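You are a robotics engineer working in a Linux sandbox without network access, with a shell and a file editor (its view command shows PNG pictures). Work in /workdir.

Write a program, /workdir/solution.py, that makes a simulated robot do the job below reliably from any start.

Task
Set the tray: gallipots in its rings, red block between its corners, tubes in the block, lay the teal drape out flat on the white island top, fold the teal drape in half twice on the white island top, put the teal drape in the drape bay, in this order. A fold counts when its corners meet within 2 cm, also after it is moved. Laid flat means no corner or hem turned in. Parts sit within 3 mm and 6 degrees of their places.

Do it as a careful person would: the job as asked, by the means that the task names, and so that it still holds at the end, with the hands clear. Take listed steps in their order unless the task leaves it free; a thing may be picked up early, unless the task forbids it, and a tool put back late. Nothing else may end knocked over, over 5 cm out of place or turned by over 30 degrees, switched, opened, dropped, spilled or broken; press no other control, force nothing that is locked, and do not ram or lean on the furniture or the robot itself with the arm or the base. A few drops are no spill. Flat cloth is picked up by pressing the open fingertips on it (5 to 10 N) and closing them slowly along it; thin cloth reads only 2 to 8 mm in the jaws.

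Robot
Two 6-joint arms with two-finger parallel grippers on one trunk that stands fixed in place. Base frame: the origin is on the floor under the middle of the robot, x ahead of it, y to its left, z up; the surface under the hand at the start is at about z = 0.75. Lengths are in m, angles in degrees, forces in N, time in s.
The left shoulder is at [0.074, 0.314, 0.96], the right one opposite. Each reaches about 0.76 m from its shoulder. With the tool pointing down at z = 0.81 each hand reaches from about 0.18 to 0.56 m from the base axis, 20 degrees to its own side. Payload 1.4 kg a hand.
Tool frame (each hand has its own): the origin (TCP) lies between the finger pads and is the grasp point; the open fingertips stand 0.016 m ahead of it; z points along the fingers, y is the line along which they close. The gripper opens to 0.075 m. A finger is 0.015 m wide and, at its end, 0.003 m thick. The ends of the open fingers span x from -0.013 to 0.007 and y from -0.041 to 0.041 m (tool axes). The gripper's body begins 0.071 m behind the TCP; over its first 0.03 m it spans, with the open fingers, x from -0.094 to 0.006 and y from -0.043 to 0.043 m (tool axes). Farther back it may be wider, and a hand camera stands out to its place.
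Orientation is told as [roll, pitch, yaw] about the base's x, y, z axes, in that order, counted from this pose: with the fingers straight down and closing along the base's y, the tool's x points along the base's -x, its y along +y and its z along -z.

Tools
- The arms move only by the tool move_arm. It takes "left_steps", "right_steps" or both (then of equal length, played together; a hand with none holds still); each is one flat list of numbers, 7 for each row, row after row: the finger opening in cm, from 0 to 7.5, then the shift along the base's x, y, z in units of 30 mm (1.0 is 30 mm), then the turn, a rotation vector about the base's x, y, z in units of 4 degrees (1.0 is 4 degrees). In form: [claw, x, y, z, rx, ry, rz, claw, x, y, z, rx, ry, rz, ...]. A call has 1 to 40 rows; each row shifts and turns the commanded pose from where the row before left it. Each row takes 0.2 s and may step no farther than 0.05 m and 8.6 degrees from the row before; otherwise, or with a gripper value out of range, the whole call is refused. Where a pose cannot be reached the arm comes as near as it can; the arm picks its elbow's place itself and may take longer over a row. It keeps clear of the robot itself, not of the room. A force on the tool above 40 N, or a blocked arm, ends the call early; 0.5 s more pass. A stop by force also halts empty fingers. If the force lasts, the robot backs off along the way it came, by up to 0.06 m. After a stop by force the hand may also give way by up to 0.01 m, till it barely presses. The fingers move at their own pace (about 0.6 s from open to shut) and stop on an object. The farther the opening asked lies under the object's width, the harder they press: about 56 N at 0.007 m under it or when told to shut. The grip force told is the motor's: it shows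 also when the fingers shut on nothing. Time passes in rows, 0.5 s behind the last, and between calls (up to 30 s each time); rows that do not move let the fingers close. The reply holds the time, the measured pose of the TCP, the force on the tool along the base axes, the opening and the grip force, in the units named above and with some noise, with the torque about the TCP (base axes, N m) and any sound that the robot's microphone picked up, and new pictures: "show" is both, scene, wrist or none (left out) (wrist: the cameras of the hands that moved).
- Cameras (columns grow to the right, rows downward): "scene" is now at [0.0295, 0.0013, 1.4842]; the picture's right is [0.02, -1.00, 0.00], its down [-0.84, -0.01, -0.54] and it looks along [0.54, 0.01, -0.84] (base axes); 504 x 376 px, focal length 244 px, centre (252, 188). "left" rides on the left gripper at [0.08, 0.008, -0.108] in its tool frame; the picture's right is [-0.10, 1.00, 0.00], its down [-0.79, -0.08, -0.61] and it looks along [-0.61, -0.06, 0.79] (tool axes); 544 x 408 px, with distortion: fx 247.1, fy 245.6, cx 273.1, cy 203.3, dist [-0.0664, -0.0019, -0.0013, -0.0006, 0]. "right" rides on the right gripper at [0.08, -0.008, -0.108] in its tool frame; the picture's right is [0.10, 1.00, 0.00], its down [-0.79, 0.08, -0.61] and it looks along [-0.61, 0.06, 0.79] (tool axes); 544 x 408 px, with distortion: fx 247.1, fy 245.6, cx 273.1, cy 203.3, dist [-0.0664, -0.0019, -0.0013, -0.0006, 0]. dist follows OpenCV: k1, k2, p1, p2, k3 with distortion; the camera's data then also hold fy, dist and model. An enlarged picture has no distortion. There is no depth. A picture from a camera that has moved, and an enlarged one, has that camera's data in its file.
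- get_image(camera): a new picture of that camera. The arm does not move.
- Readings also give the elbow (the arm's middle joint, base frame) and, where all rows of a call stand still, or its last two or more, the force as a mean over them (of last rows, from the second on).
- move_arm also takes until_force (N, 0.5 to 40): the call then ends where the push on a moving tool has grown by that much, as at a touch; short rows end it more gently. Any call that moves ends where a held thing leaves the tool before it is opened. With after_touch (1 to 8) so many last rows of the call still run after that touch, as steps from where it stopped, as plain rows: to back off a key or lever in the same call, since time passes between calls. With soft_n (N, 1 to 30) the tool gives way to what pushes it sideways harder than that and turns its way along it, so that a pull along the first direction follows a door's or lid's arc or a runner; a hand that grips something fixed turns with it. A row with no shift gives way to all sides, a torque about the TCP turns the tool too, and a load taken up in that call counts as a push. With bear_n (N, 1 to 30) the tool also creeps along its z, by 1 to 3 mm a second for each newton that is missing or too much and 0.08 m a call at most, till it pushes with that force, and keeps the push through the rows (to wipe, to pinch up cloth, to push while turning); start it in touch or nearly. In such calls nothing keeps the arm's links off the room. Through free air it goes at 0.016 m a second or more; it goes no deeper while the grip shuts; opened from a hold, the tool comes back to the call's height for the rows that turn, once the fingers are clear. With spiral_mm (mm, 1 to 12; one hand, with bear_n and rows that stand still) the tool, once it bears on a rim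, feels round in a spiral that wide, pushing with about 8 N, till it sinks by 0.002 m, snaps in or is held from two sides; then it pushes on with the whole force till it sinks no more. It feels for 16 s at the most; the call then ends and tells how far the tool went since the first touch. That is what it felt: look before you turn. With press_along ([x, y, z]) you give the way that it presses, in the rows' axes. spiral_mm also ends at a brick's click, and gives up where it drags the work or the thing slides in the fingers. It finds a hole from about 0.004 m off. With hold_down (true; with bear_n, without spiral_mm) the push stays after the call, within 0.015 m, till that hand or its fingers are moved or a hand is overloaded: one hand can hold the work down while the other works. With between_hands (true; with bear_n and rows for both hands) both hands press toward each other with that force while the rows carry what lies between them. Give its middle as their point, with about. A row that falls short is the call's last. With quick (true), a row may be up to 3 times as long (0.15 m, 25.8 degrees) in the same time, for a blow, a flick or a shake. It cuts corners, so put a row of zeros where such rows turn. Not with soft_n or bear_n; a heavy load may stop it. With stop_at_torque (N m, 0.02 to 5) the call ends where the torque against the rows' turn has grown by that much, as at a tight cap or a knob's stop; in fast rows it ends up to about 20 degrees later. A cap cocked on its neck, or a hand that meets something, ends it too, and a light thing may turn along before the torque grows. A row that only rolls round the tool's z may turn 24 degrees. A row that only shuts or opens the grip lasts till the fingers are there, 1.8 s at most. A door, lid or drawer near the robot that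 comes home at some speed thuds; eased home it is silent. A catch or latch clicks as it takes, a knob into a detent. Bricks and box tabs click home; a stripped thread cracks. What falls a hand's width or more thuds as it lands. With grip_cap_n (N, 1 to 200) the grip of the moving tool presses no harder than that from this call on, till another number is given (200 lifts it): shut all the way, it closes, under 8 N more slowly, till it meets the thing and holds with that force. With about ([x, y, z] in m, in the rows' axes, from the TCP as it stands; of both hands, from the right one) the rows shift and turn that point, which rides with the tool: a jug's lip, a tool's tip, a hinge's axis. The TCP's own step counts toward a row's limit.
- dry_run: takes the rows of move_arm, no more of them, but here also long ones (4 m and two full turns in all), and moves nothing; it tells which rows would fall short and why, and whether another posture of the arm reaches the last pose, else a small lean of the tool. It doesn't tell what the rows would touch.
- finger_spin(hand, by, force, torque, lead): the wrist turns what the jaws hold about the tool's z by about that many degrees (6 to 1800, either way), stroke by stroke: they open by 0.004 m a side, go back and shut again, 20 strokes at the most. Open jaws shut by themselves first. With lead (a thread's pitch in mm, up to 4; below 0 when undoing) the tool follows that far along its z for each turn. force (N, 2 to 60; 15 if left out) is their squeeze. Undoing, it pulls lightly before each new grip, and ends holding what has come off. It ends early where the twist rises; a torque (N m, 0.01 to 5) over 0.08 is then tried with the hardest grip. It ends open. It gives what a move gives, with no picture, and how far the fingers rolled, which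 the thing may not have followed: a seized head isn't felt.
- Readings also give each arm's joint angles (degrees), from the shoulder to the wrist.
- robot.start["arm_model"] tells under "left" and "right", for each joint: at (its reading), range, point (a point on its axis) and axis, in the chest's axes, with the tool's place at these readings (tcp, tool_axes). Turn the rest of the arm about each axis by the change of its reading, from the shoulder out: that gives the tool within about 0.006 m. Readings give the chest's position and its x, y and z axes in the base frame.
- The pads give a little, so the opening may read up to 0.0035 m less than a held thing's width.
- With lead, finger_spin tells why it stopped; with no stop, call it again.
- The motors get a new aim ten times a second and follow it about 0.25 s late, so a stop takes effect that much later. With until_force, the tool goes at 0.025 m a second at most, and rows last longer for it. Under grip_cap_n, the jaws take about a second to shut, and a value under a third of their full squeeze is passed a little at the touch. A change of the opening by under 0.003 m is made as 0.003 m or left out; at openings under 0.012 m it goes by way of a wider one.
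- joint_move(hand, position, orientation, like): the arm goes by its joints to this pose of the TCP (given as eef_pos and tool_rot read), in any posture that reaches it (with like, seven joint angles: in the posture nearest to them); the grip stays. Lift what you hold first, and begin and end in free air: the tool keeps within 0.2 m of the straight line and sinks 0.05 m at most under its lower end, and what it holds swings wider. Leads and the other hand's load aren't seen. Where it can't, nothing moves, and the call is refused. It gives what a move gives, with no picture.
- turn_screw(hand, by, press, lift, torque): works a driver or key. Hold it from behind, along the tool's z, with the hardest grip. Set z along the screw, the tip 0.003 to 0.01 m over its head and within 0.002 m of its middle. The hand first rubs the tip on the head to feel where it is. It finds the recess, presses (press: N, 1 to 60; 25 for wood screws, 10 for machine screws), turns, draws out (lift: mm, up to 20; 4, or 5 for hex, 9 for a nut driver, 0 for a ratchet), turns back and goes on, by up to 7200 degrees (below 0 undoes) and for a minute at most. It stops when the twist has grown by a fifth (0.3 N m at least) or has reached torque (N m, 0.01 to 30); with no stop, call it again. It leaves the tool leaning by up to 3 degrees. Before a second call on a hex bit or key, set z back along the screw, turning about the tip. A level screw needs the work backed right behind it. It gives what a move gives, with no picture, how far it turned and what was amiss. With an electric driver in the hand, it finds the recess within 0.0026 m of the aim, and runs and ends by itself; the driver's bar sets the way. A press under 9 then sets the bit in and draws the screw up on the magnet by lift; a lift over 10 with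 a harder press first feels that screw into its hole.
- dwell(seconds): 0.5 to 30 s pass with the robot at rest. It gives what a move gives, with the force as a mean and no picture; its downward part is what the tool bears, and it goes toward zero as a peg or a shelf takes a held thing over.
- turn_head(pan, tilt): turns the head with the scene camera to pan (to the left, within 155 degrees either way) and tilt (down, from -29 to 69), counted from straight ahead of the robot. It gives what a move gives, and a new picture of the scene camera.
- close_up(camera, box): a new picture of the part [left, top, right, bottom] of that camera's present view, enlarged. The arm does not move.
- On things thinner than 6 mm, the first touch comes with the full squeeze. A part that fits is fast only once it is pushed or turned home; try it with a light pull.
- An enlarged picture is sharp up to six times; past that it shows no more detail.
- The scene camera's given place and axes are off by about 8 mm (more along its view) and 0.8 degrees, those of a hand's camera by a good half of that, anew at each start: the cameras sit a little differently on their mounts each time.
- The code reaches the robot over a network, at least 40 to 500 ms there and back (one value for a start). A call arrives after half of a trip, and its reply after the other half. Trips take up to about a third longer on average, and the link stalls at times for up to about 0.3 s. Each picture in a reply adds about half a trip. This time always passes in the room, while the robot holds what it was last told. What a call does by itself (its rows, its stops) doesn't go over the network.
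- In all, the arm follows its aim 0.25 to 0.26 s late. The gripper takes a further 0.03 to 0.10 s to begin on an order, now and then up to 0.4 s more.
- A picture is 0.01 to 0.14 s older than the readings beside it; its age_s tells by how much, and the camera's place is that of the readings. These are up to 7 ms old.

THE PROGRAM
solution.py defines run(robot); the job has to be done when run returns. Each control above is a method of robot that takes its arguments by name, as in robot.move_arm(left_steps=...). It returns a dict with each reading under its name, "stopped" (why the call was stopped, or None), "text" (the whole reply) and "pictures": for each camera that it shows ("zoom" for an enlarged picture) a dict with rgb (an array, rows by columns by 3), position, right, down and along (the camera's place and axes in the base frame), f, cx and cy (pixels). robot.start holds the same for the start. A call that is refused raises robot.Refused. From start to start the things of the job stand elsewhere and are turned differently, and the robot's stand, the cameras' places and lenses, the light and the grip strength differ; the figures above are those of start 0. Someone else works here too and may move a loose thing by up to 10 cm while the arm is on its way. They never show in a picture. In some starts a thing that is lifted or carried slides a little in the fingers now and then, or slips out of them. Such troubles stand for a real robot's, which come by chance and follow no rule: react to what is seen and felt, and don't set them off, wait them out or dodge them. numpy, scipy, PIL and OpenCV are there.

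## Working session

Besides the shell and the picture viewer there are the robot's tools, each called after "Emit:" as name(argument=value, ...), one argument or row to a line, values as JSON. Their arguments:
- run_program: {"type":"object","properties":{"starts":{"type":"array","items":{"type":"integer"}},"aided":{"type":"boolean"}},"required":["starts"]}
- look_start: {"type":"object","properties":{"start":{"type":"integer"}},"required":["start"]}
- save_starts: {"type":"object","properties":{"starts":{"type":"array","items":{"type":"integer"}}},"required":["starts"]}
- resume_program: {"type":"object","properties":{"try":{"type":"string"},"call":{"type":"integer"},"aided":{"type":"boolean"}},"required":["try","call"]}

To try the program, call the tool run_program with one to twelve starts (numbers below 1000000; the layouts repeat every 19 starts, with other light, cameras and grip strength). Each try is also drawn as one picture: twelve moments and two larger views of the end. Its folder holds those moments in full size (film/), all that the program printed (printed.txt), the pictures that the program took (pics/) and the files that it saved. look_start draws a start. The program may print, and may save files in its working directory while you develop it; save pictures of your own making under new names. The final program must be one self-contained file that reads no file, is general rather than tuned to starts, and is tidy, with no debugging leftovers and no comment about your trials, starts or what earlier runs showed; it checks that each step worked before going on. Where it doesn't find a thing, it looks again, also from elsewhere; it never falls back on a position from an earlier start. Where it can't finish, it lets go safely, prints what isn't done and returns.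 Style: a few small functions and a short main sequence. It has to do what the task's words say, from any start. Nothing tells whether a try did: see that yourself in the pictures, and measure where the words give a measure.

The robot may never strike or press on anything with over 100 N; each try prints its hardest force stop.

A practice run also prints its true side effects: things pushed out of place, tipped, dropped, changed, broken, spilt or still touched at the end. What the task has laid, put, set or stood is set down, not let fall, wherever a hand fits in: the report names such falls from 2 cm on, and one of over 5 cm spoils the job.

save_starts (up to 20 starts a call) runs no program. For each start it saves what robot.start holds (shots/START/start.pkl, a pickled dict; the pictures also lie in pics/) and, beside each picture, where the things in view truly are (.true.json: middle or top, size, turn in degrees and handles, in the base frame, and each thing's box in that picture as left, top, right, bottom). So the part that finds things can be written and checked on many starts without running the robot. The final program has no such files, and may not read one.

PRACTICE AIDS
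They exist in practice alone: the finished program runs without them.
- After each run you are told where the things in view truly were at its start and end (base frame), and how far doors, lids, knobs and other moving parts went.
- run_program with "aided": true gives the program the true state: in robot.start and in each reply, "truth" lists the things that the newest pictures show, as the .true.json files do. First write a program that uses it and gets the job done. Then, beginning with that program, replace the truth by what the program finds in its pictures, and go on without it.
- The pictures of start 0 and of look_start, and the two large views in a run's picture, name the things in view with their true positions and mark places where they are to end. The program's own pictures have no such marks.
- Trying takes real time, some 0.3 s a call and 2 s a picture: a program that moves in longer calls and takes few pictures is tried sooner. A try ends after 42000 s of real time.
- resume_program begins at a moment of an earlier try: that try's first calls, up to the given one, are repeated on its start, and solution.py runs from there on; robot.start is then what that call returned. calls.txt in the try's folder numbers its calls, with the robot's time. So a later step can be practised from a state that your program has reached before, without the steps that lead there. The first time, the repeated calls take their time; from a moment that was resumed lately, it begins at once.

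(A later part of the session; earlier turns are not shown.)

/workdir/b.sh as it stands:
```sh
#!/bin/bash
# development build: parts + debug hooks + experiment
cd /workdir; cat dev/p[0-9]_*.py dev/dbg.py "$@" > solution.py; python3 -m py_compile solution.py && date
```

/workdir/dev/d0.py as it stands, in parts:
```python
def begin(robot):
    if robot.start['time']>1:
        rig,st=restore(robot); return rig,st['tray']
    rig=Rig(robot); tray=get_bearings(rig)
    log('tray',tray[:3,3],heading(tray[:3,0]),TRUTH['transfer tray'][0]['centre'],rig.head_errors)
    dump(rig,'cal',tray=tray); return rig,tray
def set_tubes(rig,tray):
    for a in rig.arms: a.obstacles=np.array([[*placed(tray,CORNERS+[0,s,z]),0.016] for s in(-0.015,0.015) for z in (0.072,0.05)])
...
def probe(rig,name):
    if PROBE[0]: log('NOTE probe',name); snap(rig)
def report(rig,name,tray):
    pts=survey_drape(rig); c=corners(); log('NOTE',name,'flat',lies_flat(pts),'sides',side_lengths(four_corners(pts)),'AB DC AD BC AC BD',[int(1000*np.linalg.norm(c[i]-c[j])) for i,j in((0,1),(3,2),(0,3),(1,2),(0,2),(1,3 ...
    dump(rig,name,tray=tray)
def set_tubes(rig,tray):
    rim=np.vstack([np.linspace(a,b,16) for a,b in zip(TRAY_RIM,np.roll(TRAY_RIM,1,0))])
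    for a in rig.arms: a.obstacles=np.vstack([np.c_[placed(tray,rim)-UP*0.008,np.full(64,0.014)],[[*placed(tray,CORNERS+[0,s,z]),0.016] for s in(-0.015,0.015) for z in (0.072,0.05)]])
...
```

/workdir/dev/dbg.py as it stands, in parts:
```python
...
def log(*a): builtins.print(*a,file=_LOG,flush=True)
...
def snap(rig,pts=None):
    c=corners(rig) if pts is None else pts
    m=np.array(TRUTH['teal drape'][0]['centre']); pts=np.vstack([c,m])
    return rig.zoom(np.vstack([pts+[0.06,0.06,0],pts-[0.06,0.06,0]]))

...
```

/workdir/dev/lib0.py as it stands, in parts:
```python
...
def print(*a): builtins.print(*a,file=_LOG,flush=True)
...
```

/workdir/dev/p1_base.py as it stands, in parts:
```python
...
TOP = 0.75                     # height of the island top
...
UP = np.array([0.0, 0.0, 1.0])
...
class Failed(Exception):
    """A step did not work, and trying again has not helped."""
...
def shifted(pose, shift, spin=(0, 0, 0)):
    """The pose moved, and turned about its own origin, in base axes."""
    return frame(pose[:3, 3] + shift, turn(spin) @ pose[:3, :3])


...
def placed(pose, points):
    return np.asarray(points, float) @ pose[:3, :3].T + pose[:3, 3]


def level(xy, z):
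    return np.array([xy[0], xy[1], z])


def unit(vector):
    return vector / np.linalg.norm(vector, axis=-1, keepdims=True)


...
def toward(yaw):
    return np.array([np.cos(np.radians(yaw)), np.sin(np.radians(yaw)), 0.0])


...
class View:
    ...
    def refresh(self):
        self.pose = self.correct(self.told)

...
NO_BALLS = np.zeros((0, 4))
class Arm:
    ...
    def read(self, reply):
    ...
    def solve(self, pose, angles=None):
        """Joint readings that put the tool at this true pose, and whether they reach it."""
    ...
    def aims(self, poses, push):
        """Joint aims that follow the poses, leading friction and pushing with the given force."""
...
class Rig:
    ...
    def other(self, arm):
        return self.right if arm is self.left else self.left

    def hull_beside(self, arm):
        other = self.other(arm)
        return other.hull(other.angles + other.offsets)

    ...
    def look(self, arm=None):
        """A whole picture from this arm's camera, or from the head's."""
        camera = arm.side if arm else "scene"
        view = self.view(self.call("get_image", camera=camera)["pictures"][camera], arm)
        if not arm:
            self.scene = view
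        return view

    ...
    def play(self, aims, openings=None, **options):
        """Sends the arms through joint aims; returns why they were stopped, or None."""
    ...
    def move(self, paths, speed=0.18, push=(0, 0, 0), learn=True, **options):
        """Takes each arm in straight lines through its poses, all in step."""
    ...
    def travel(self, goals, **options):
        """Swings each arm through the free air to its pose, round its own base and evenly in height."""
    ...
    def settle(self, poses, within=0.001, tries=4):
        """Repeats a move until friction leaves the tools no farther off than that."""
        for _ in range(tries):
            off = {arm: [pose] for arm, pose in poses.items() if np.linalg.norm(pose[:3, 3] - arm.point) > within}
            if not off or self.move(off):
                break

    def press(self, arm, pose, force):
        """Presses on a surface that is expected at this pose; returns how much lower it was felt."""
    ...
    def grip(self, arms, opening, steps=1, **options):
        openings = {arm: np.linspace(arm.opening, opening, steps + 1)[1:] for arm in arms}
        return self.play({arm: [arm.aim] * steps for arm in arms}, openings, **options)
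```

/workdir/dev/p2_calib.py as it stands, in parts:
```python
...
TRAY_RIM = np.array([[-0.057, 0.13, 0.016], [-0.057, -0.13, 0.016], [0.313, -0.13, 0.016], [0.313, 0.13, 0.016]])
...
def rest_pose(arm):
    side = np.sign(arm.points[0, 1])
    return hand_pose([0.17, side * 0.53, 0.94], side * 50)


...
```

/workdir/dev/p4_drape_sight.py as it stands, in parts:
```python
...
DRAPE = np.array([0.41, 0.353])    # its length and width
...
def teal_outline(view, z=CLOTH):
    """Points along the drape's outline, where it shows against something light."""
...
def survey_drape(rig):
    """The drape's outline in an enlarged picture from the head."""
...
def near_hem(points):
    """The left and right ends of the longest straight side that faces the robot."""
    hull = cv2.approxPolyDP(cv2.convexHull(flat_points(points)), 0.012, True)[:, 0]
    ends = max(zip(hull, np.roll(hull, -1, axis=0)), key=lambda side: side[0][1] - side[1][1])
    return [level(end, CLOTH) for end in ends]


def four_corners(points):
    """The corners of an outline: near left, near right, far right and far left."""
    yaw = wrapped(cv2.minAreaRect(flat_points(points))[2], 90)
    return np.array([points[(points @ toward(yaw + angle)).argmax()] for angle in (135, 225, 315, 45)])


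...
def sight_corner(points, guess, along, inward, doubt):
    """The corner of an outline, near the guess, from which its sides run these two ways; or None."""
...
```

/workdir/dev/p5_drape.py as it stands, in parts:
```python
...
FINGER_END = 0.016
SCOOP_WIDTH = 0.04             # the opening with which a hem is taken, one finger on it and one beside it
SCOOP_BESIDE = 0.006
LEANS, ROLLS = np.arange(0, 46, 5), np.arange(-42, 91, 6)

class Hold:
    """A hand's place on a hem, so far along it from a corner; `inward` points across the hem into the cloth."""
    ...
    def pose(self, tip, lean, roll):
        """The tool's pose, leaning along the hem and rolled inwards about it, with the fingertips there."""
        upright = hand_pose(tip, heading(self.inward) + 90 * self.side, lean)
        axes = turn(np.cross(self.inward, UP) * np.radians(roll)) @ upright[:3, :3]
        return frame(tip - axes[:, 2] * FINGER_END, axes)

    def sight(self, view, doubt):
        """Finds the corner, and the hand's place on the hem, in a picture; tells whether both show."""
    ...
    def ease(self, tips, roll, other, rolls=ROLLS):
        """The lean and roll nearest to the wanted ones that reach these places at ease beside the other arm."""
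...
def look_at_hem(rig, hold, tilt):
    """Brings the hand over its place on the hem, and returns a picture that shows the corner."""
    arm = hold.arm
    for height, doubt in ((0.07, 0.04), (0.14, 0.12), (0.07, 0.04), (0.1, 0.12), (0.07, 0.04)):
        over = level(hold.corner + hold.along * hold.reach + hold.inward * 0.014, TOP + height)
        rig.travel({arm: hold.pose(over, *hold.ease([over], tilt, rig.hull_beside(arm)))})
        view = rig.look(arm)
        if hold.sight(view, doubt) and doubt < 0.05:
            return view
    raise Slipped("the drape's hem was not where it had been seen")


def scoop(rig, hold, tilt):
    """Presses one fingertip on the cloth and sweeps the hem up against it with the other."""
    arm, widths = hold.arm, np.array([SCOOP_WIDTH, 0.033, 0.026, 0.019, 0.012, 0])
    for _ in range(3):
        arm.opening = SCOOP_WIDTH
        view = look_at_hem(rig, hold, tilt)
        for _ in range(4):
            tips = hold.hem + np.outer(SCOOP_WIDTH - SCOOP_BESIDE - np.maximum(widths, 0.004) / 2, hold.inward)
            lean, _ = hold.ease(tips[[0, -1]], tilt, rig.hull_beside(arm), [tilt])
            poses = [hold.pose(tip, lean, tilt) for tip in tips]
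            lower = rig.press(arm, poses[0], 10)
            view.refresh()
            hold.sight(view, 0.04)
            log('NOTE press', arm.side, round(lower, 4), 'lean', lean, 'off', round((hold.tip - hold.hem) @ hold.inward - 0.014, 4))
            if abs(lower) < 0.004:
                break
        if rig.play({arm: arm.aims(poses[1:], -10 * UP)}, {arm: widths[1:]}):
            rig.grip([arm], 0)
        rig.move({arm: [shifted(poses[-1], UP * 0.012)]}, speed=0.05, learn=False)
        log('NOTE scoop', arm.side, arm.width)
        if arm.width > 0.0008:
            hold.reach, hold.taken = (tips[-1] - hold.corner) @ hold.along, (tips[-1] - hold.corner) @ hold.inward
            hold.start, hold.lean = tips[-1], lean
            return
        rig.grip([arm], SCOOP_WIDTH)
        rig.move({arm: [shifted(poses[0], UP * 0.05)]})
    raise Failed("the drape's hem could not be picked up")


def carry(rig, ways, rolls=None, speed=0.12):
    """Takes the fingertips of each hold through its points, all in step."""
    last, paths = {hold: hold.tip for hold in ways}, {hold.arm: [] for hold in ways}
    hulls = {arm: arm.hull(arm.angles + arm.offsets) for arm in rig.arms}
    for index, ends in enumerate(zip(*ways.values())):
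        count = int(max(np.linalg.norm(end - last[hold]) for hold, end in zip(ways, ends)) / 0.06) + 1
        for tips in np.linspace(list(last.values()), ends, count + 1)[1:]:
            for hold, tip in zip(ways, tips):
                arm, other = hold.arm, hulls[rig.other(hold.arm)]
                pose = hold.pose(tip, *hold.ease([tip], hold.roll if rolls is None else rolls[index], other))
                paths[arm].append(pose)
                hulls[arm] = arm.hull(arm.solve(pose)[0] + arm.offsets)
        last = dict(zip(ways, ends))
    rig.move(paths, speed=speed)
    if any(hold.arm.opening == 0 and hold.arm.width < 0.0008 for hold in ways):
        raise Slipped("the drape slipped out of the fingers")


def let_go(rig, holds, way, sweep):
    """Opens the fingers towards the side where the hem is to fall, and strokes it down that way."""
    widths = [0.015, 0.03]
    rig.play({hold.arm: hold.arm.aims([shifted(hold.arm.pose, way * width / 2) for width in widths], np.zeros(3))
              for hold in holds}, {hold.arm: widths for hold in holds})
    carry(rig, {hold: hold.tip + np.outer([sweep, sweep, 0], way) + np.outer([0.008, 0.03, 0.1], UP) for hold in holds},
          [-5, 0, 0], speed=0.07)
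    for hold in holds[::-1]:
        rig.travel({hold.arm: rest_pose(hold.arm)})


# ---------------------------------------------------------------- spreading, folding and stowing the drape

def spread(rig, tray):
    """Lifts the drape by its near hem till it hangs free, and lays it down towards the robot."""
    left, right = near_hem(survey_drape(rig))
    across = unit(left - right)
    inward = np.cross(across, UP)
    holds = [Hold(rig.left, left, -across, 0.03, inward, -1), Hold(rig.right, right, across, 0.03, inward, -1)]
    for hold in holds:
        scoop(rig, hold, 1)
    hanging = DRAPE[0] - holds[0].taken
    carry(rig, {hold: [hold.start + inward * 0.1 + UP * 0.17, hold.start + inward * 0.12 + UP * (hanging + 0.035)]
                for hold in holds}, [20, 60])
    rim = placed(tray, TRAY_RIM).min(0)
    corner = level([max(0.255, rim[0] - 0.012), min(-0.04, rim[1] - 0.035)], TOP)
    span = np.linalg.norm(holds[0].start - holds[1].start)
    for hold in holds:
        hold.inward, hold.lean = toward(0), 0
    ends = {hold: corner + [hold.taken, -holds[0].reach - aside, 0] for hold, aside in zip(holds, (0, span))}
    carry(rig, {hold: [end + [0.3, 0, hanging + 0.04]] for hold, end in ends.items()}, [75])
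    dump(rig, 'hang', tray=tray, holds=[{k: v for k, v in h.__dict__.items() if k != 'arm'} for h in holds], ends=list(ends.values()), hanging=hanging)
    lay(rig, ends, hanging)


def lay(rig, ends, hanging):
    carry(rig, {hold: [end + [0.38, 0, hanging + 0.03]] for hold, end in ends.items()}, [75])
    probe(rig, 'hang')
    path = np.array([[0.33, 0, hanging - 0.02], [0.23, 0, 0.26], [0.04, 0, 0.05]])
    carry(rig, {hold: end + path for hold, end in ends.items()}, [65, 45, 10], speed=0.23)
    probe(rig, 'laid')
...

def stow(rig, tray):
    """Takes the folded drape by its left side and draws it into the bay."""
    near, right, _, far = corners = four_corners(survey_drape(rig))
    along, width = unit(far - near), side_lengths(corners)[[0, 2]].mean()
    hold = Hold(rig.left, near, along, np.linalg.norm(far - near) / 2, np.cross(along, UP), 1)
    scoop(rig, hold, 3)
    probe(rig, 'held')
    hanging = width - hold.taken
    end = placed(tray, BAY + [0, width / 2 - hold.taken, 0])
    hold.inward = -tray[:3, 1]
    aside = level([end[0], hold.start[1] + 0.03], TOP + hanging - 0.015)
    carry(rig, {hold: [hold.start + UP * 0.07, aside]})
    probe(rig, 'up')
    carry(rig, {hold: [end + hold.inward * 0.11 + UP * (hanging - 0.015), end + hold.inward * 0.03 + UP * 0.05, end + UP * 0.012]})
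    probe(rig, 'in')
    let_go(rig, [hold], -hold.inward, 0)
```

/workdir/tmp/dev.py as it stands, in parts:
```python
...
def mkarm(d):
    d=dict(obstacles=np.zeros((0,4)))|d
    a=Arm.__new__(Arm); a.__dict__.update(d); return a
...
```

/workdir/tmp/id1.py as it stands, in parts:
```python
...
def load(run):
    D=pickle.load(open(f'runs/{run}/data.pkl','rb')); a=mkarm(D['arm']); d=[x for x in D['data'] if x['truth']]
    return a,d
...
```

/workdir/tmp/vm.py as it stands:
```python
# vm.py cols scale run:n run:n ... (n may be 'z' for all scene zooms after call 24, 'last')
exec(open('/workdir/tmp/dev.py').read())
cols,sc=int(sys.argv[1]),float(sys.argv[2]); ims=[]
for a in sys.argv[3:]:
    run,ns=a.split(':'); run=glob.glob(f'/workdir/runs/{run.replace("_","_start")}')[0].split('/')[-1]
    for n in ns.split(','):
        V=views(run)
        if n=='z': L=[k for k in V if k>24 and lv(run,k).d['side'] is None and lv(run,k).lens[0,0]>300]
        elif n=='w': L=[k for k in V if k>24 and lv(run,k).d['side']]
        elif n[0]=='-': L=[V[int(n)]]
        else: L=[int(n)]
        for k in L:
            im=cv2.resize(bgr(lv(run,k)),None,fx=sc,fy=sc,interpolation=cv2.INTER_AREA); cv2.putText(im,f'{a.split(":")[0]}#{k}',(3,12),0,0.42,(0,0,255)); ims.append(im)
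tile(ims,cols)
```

View /workdir/tmp/m.png

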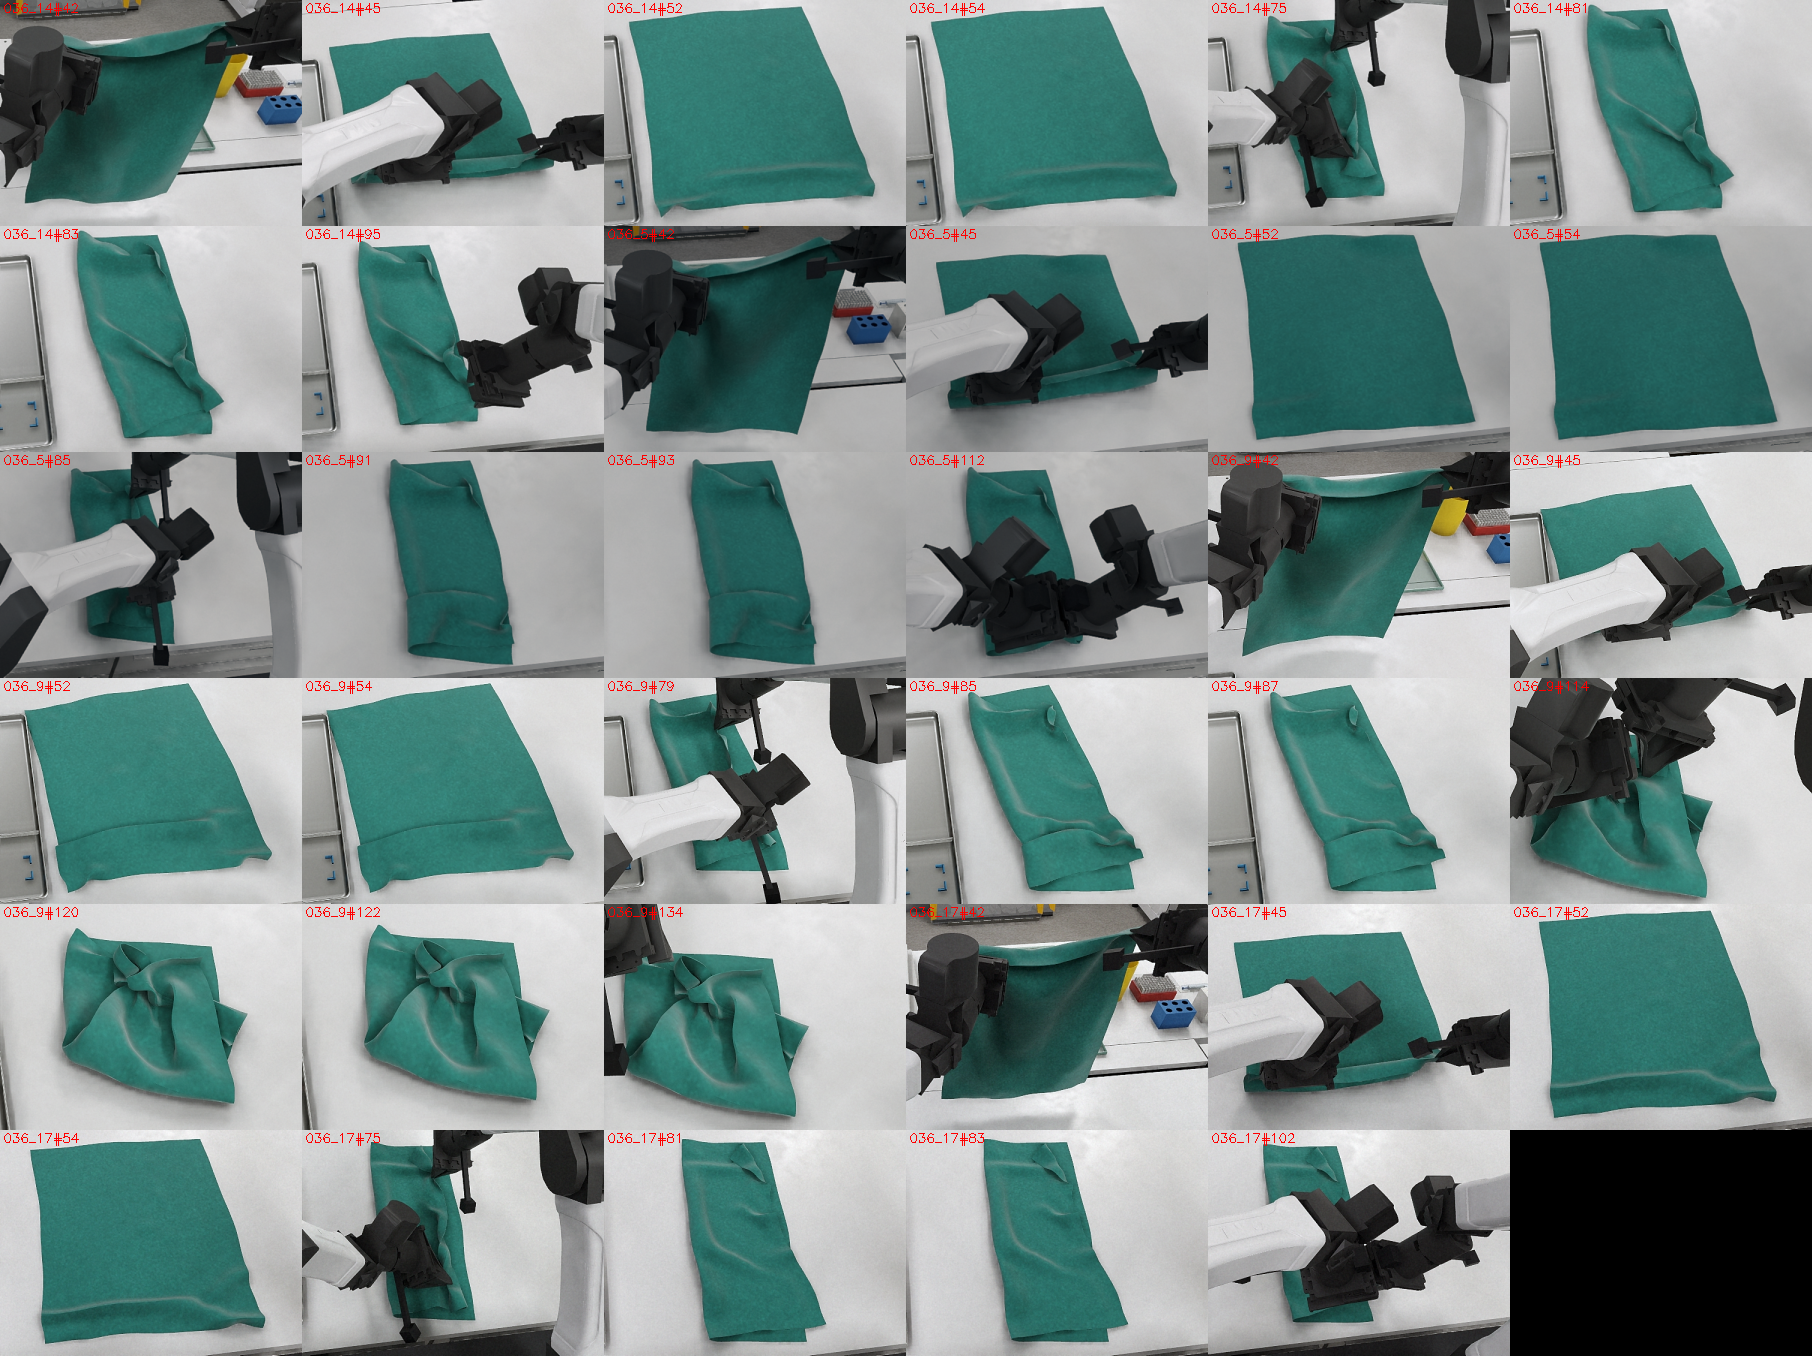

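```bash
cd /workdir && which gcc cc g++ clang tcc rustc; python3 -c "import numba" ; python3 tmp/vm.py 4 0.9 036_14:81,w | head; ls runs/036_start14/pics | head -50
```

```text
000_left.json
000_left.png
000_right.json
000_right.png
000_scene.json
000_scene.png
002_scene.json
002_scene.png
003_zoom.json
003_zoom.png
006_left.json
006_left.png
008_left.json
008_left.png
011_left.json
011_left.png
013_left.json
013_left.png
018_right.json
018_right.png
020_right.json
020_right.png
023_right.json
023_right.png
025_right.json
025_right.png
028_scene.json
028_scene.png
029_zoom.json
029_zoom.png
032_left.json
032_left.png
042_right.json
042_right.png
053_scene.json
053_scene.png
054_zoom.json
054_zoom.png
057_scene.json
057_scene.png
058_zoom.json
058_zoom.png
066_scene.json
066_scene.png
067_zoom.json
067_zoom.png
068_scene.json
068_scene.png
069_zoom.json
069_zoom.pngwhich: no gcc in (/usr/local/sbin:/usr/local/bin:/usr/sbin:/usr/bin:/sbin:/bin)
which: no cc in (/usr/local/sbin:/usr/local/bin:/usr/sbin:/usr/bin:/sbin:/bin)
which: no g++ in (/usr/local/sbin:/usr/local/bin:/usr/sbin:/usr/bin:/sbin:/bin)
which: no clang in (/usr/local/sbin:/usr/local/bin:/usr/sbin:/usr/bin:/sbin:/bin)
which: no tcc in (/usr/local/sbin:/usr/local/bin:/usr/sbin:/usr/bin:/sbin:/bin)
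which: no rustc in (/usr/local/sbin:/usr/local/bin:/usr/sbin:/usr/bin:/sbin:/bin)
Traceback (most recent call last):
  File "<string>", line 1, in <module>
    import numba
ModuleNotFoundError: No module named 'numba'
```

View /workdir/tmp/m.png

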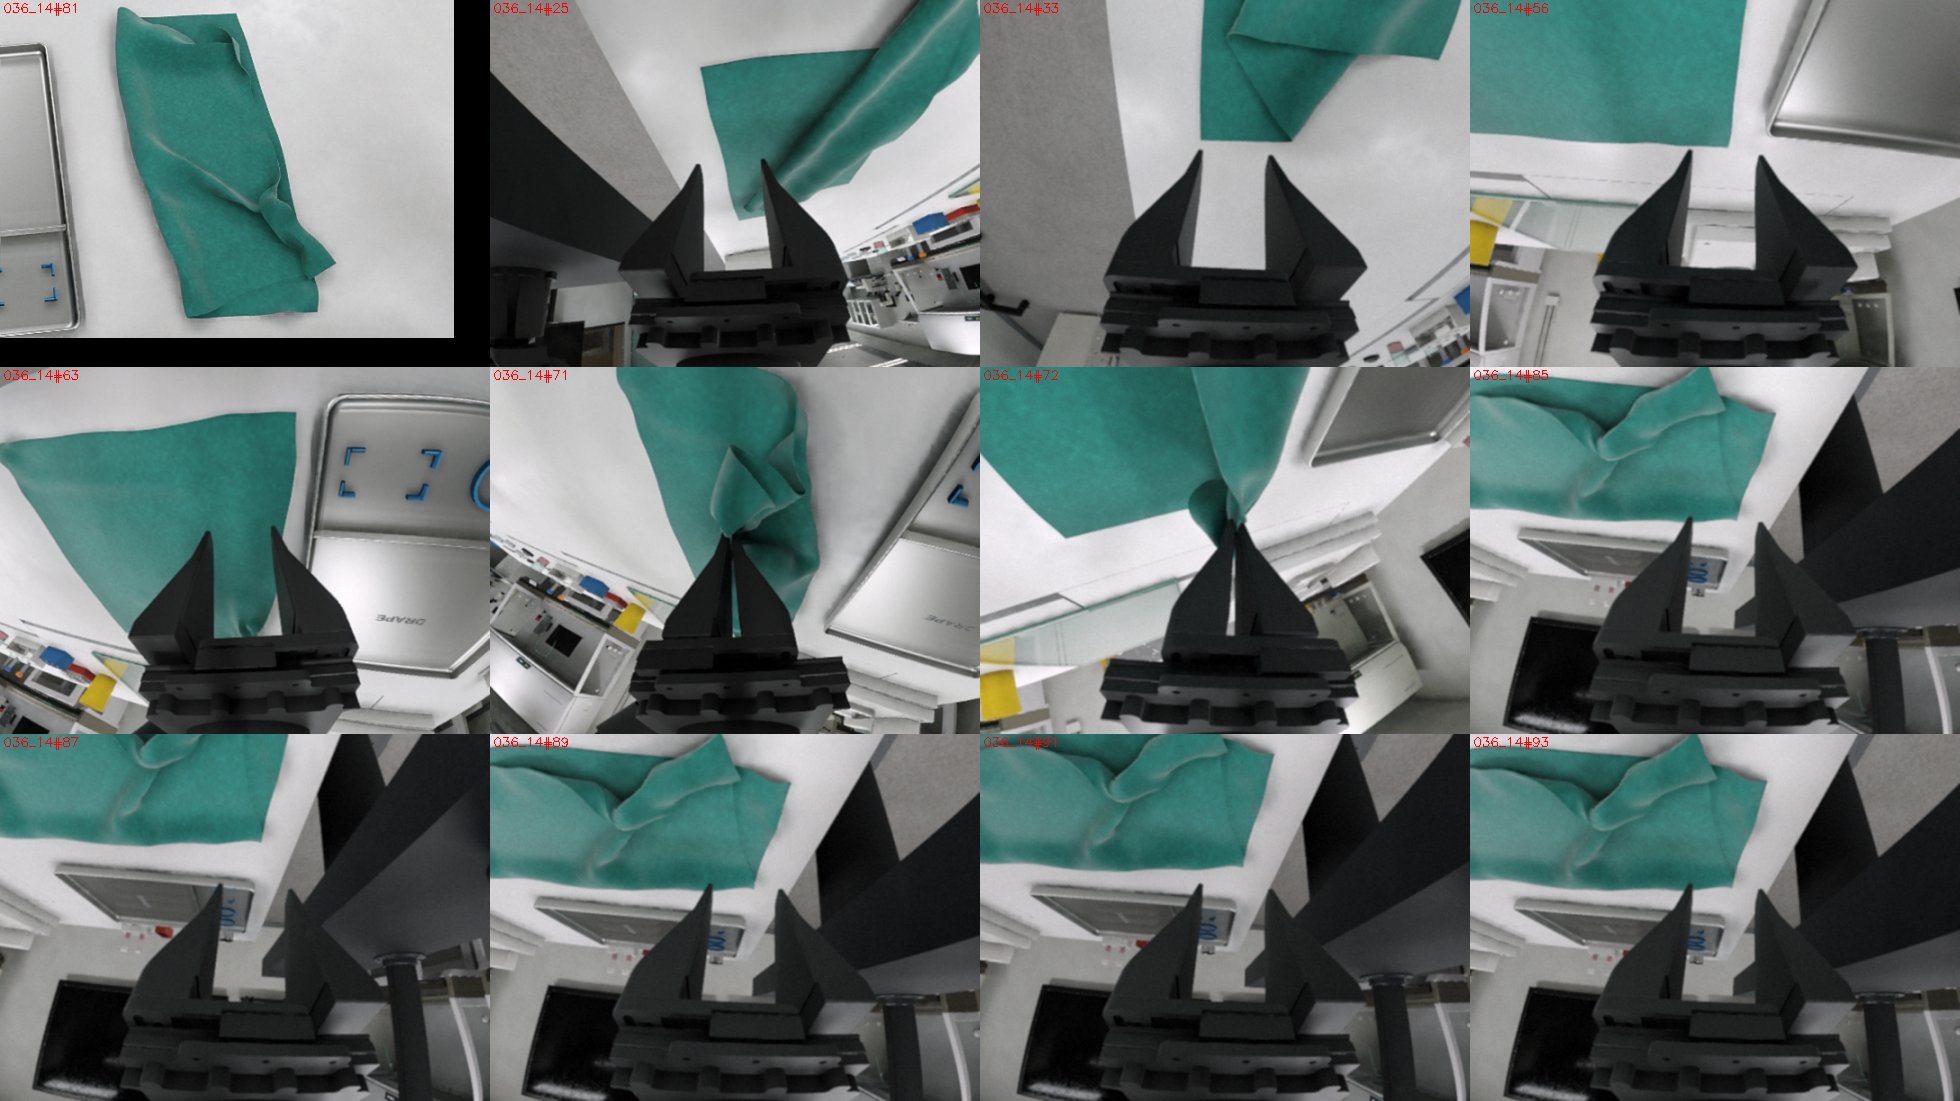

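```bash
cd /workdir && cp dev/p5_drape.py tmp/p5_036.py && python3 - <<'E'
import re
s=open('dev/p5_drape.py').read()
s=s.replace('''SCOOP_WIDTH = 0.04             # the opening with which a hem is taken, one finger on it and one beside it
SCOOP_BESIDE = 0.006
LEANS, ROLLS = np.arange(0, 46, 5), np.arange(-42, 91, 6)''','''BESIDE = 0.008                 # a hem is taken with one finger on it and one so far beside it
LEANS, ROLLS = np.arange(-20, 51, 5), np.arange(-42, 91, 6)
P = dict(bite=0.02, slack=0.003, roll=-20, reach=0.02)''')
a=s.index('def scoop'); b=s.index('def carry')
s=s[:a]+'''def scoop(rig, hold, tilt, bite):
    """Presses one fingertip on the cloth and sweeps the hem up against it with the other."""
    arm = hold.arm
    for bite in bite + np.array([0, 0.004, 0.008, 0.012]):
        arm.opening = opening = bite + BESIDE
        view = look_at_hem(rig, hold, tilt)
        for _ in range(4):
            tip = hold.hem + hold.inward * (bite - opening / 2)
            lean, _ = hold.ease([tip, tip + hold.inward * opening / 2], tilt, rig.hull_beside(arm), [tilt])
            lower = rig.press(arm, hold.pose(tip, lean, tilt), 10)
            view.refresh()
            hold.sight(view, 0.04)
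            off = (hold.tip - hold.hem) @ hold.inward + opening / 2 - bite
            log('NOTE press', arm.side, round(lower, 4), 'lean', lean, 'off', round(off, 4), 'J3', round(np.degrees(arm.angles[2])))
            if abs(lower) < 0.004 and abs(off) < 0.004:
                break
        inner = level(hold.tip + hold.inward * opening / 2, TOP)
        widths = np.r_[np.arange(opening - 0.005, 0.0115, -0.005), 0]
        poses = [hold.pose(inner - hold.inward * max(width, 0.003) / 2, lean, tilt) for width in widths]
        if rig.play({arm: arm.aims(poses, -10 * UP)}, {arm: widths}):
            rig.grip([arm], 0)
        rig.move({arm: [shifted(poses[-1], UP * 0.012)]}, speed=0.05, learn=False)
        hold.taken = (inner - hold.hem) @ hold.inward
        log('NOTE scoop', arm.side, arm.width, 'taken', round(hold.taken, 4), 'reach', round((inner - hold.corner) @ hold.along, 4))
        if arm.width > 0.0008:
            hold.reach, hold.start, hold.lean = (inner - hold.corner) @ hold.along, inner, lean
            return
        rig.grip([arm], opening)
        rig.move({arm: [shifted(poses[0], UP * 0.05)]})
    raise Failed("the drape's hem could not be picked up")


'''+s[b:]
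a=s.index('def let_go')
s=s[:a]+'''def let_go(rig, holds, way, sweep):
    """Opens the fingers towards the side where the hem is to fall, and strokes it down that way."""
    widths = [0.015, 0.03]
    rig.play({hold.arm: hold.arm.aims([shifted(hold.arm.pose, way * width / 2) for width in widths], np.zeros(3))
              for hold in holds}, {hold.arm: widths for hold in holds})
    carry(rig, {hold: hold.tip + np.outer([sweep, sweep, 0], way) + np.outer([0.008, 0.03, 0.1], UP) for hold in holds},
          [-5, 0, 0], speed=0.07)
    for hold in holds[::-1]:
        rig.travel({hold.arm: rest_pose(hold.arm)})


# ---------------------------------------------------------------- spreading, folding and stowing the drape

def spread(rig, tray):
    """Lifts the drape by its near hem till it hangs free, and lays it down towards the robot."""
    left, right = near_hem(survey_drape(rig))
    across = unit(left - right)
    inward = np.cross(across, UP)
    holds = [Hold(rig.left, left, -across, P['reach'], inward, -1), Hold(rig.right, right, across, P['reach'], inward, -1)]
    for hold in holds:
        scoop(rig, hold, 1, P['bite'])
    hanging = DRAPE[0] - holds[0].taken
    carry(rig, {hold: [hold.start + inward * 0.1 + UP * 0.17, hold.start + inward * 0.12 + UP * (hanging + 0.035)]
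                for hold in holds}, [20, 60])
    rim = placed(tray, TRAY_RIM).min(0)
    corner = level([max(0.258, rim[0] - 0.02), min(-0.05, rim[1] - 0.03)], TOP)
    span = np.linalg.norm(holds[0].start - holds[1].start)
    for hold in holds:
        hold.inward, hold.lean = toward(0), 0
    ends = {hold: corner + [hold.taken, -holds[0].reach - aside, 0] for hold, aside in zip(holds, (0, span))}
    carry(rig, {hold: [end + [0.3, 0, hanging + 0.04]] for hold, end in ends.items()}, [75])
    lay(rig, ends, hanging)


def lay(rig, ends, hanging):
    carry(rig, {hold: [end + [0.38, 0, hanging + 0.03]] for hold, end in ends.items()}, [75])
    path = np.array([[0.33, 0, hanging - 0.02], [0.23, 0, 0.26], [0.09, 0, 0.07]])
    carry(rig, {hold: end + path for hold, end in ends.items()}, [65, 45, 15], speed=0.23)
    carry(rig, {hold: end + [[0.04, 0, 0.02], [0, 0, 0.007]] for hold, end in ends.items()}, speed=0.08)
    let_go(rig, list(ends), toward(180), 0)


def fold(rig, holds, length, tilt, bite, slack):
    """Lifts a hem, which draws the opposite one nearer, and lays its corners on that one's."""
    way = holds[0].inward
    for hold in holds[::-1]:
        scoop(rig, hold, tilt, bite)
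    span = np.linalg.norm(holds[0].start - holds[1].start)
    lift = length / 2 - bite + 0.005
    carry(rig, {hold: hold.start + hold.along * slack / 2 + np.outer([0, -0.01, -0.02], way)
                + np.outer([0.06, lift * 0.66, lift], UP) for hold in holds})
    free = {hold: hold.corner + way * (length - lift + 0.02) for hold in holds}
    probe(rig, 'up')
    for back, up in (([length * 0.33, 0.07], [length * 0.38, 0.095]), ([0.035, 0.012, 0], [0.06, 0.028, 0.01])):
        ends = {hold: level(free[hold] + hold.along * hold.reach - way * hold.taken, TOP) for hold in holds}
        closer = (np.linalg.norm(ends[holds[0]] - ends[holds[1]]) - span + slack) / 2
        carry(rig, {hold: ends[hold] + closer * hold.along - np.outer(back, way) + np.outer(up, UP)
                    for hold in holds}, None if back[-1] else [P['roll']] * 3, speed=0.1)
        for hold in holds if back[-1] else []:
            seen = sight_corner(teal_outline(rig.look(hold.arm)), free[hold], hold.along, -way, 0.05)
            log('NOTE free', hold.arm.side, None if seen is None else (seen, seen - free[hold]))
            free[hold] = free[hold] if seen is None else seen
    rig.settle({hold.arm: shifted(hold.arm.pose, ends[hold] + closer * hold.along + UP * 0.01 - hold.tip) for hold in holds}, 0.002, 2)
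    log('NOTE closer', closer, 'tips', [hold.tip for hold in holds], [np.degrees(hold.arm.angles).round() for hold in holds])
    probe(rig, 'over')
    let_go(rig, holds, way, 0.015)


def fold_across(rig):
    """The first fold: the left hem goes over onto the right one."""
    near, _, _, far = four_corners(survey_drape(rig))
    along = unit(far - near)
    way = np.cross(along, UP)
    fold(rig, [Hold(rig.left, near, along, P['reach'], way, 1, roll=0),
               Hold(rig.right, far, -along, P['reach'], way, 1, lean=35, roll=0)], DRAPE[1], 1, P['bite'], P['slack'])


def fold_lengthwise(rig):
    """The second fold: the strip's near end goes over onto its far end."""
    left, right, far_right, far_left = four_corners(survey_drape(rig))
    way = unit(far_left + far_right - left - right)
    across = np.cross(UP, way)
    fold(rig, [Hold(rig.left, left, -across, 0.025, way, -1, lean=10),
               Hold(rig.right, right, across, 0.022, way, 1, lean=35)], DRAPE[0], 3, 0.028, 0.003)


'''+s[s.index('def stow'):].replace('scoop(rig, hold, 3)','scoop(rig, hold, 5, 0.035)')
s=s.replace('hold.inward * 0.014, TOP + height','hold.inward * 0.008, TOP + height')
open('dev/p5_drape.py','w').write(s)
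E
python3 - <<'E'
import json,glob
L={}
for k in range(19):
    t=json.load(open(glob.glob(f'/workdir/shots/{k}/pics/*scene.true.json')[0]))
    t=t if isinstance(t,list) else t.get('things',t)
    L[k]=[x for x in t if x['name']=='teal drape'][0]['centre'][:2]
open('/workdir/dev/d0.py','a').write(f'''LAYOUTS={L}
def layout(robot):
    c=np.array([t for t in robot.start['truth'] if t['name']=='teal drape'][0]['centre'][:2])
    return min(LAYOUTS,key=lambda k:np.linalg.norm(c-LAYOUTS[k]))
''')
print(L)
E
cat > dev/e16.py <<'E'
def run(robot):
    k=layout(robot)
    P.update({14:dict(bite=.014),5:dict(bite=.014,slack=.012),9:dict(bite=.02),17:dict(bite=.02,slack=.012),2:dict(bite=.027),11:dict(bite=.027,slack=.012)}[k]); log('NOTE',P)
    rig,tray=begin(robot); set_tubes(rig,tray)
    try:
        spread(rig,tray); report(rig,'flat',tray)
        fold_across(rig); report(rig,'fold1',tray)
    except Failed as e:
        import traceback; log('NOTE FAILED',e,traceback.format_exc()); snap(rig)
E
./b.sh dev/d0.py dev/e16.py
cat > tmp/t1.py <<'E'
exec(open('/workdir/tmp/dev.py').read())
st=pickle.load(open('/workdir/runs/036_start14/flat.pkl','rb')); L,R=[mkarm(d) for d in st['arms']]
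Z=np.zeros(3)
for arm,pts,lean in ((L,[(.278,-.1,.75),(.278,-.09,.91),(.278,-.26,.76)],0),(R,[(.65,-.1,.75),(.665,-.07,.75),(.665,-.07,.82),(.665,-.06,.91),(.65,-.26,.76)],35)):
    h=Hold(arm,Z,Z,0,toward(-90),1,lean)
    for p in pts:
        for roll in (0,-20):
            try:
                t=h.ease([np.array(p)],roll,NO_BALLS); print(arm.side,p,roll,t,np.degrees(arm.solve(h.pose(np.array(p),*t))[0]).round())
            except Failed as e: print(arm.side,p,e)
E
python3 tmp/t1.py
```

```text
{0: [0.434, -0.245], 1: [0.413, -0.225], 2: [0.353, -0.274], 3: [0.429, -0.178], 4: [0.443, -0.259], 5: [0.461, -0.187], 6: [0.432, -0.176], 7: [0.428, -0.198], 8: [0.418, -0.247], 9: [0.462, -0.344], 10: [0.485, -0.261], 11: [0.469, -0.171], 12: [0.436, -0.18], 13: [0.36, -0.146], 14: [0.379, -0.332], 15: [0.414, -0.339], 16: [0.407, -0.274], 17: [0.376, -0.252], 18: [0.411, -0.253]}
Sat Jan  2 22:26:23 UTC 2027
left (0.278, -0.1, 0.75) 0 [np.int64(0), np.int64(0)] [58. 57. 66. 53. 87. 57.]
left (0.278, -0.1, 0.75) -20 [np.int64(0), np.int64(-6)] [59. 64. 54. 64. 90. 59.]
left (0.278, -0.09, 0.91) 0 [np.int64(0), np.int64(6)] [56. 41. 59. 72. 84. 55.]
left (0.278, -0.09, 0.91) -20 [np.int64(0), np.int64(6)] [56. 41. 59. 72. 84. 55.]
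left (0.278, -0.26, 0.76) 0 [np.int64(0), np.int64(30)] [62. 67. 53. 30. 73. 65.]
left (0.278, -0.26, 0.76) -20 [np.int64(0), np.int64(30)] [62. 67. 53. 30. 73. 65.]
right (0.65, -0.1, 0.75) 0 [np.int64(35), np.int64(-6)] [19. 70. 49. 25. 96. 15.]
right (0.65, -0.1, 0.75) -20 [np.int64(35), np.int64(-18)] [15. 66. 59. 16. 85. 19.]
right (0.665, -0.07, 0.75) 0 [np.int64(40), np.int64(-6)] [22. 73. 45. 22. 99. 17.]
right (0.665, -0.07, 0.75) -20 [np.int64(35), np.int64(-24)] [16. 72. 49. 18. 81. 24.]
right (0.665, -0.07, 0.82) 0 [np.int64(45), np.int64(0)] [ 24.  64.  48.  25. 107.  14.]
right (0.665, -0.07, 0.82) -20 [np.int64(40), np.int64(-18)] [18. 62. 52. 21. 89. 22.]
right (0.665, -0.06, 0.91) 0 [np.int64(50), np.int64(-6)] [ 24.  54.  50.  26. 104.  17.]
right (0.665, -0.06, 0.91) -20 [np.int64(45), np.int64(-18)] [20. 55. 49. 28. 92. 23.]
right (0.65, -0.26, 0.76) 0 [np.int64(35), np.int64(0)] [ 4. 60. 66. 18. 92. -0.]
right (0.65, -0.26, 0.76) -20 [np.int64(35), np.int64(-18)] [-2. 60. 67. 15. 74.  5.]
```

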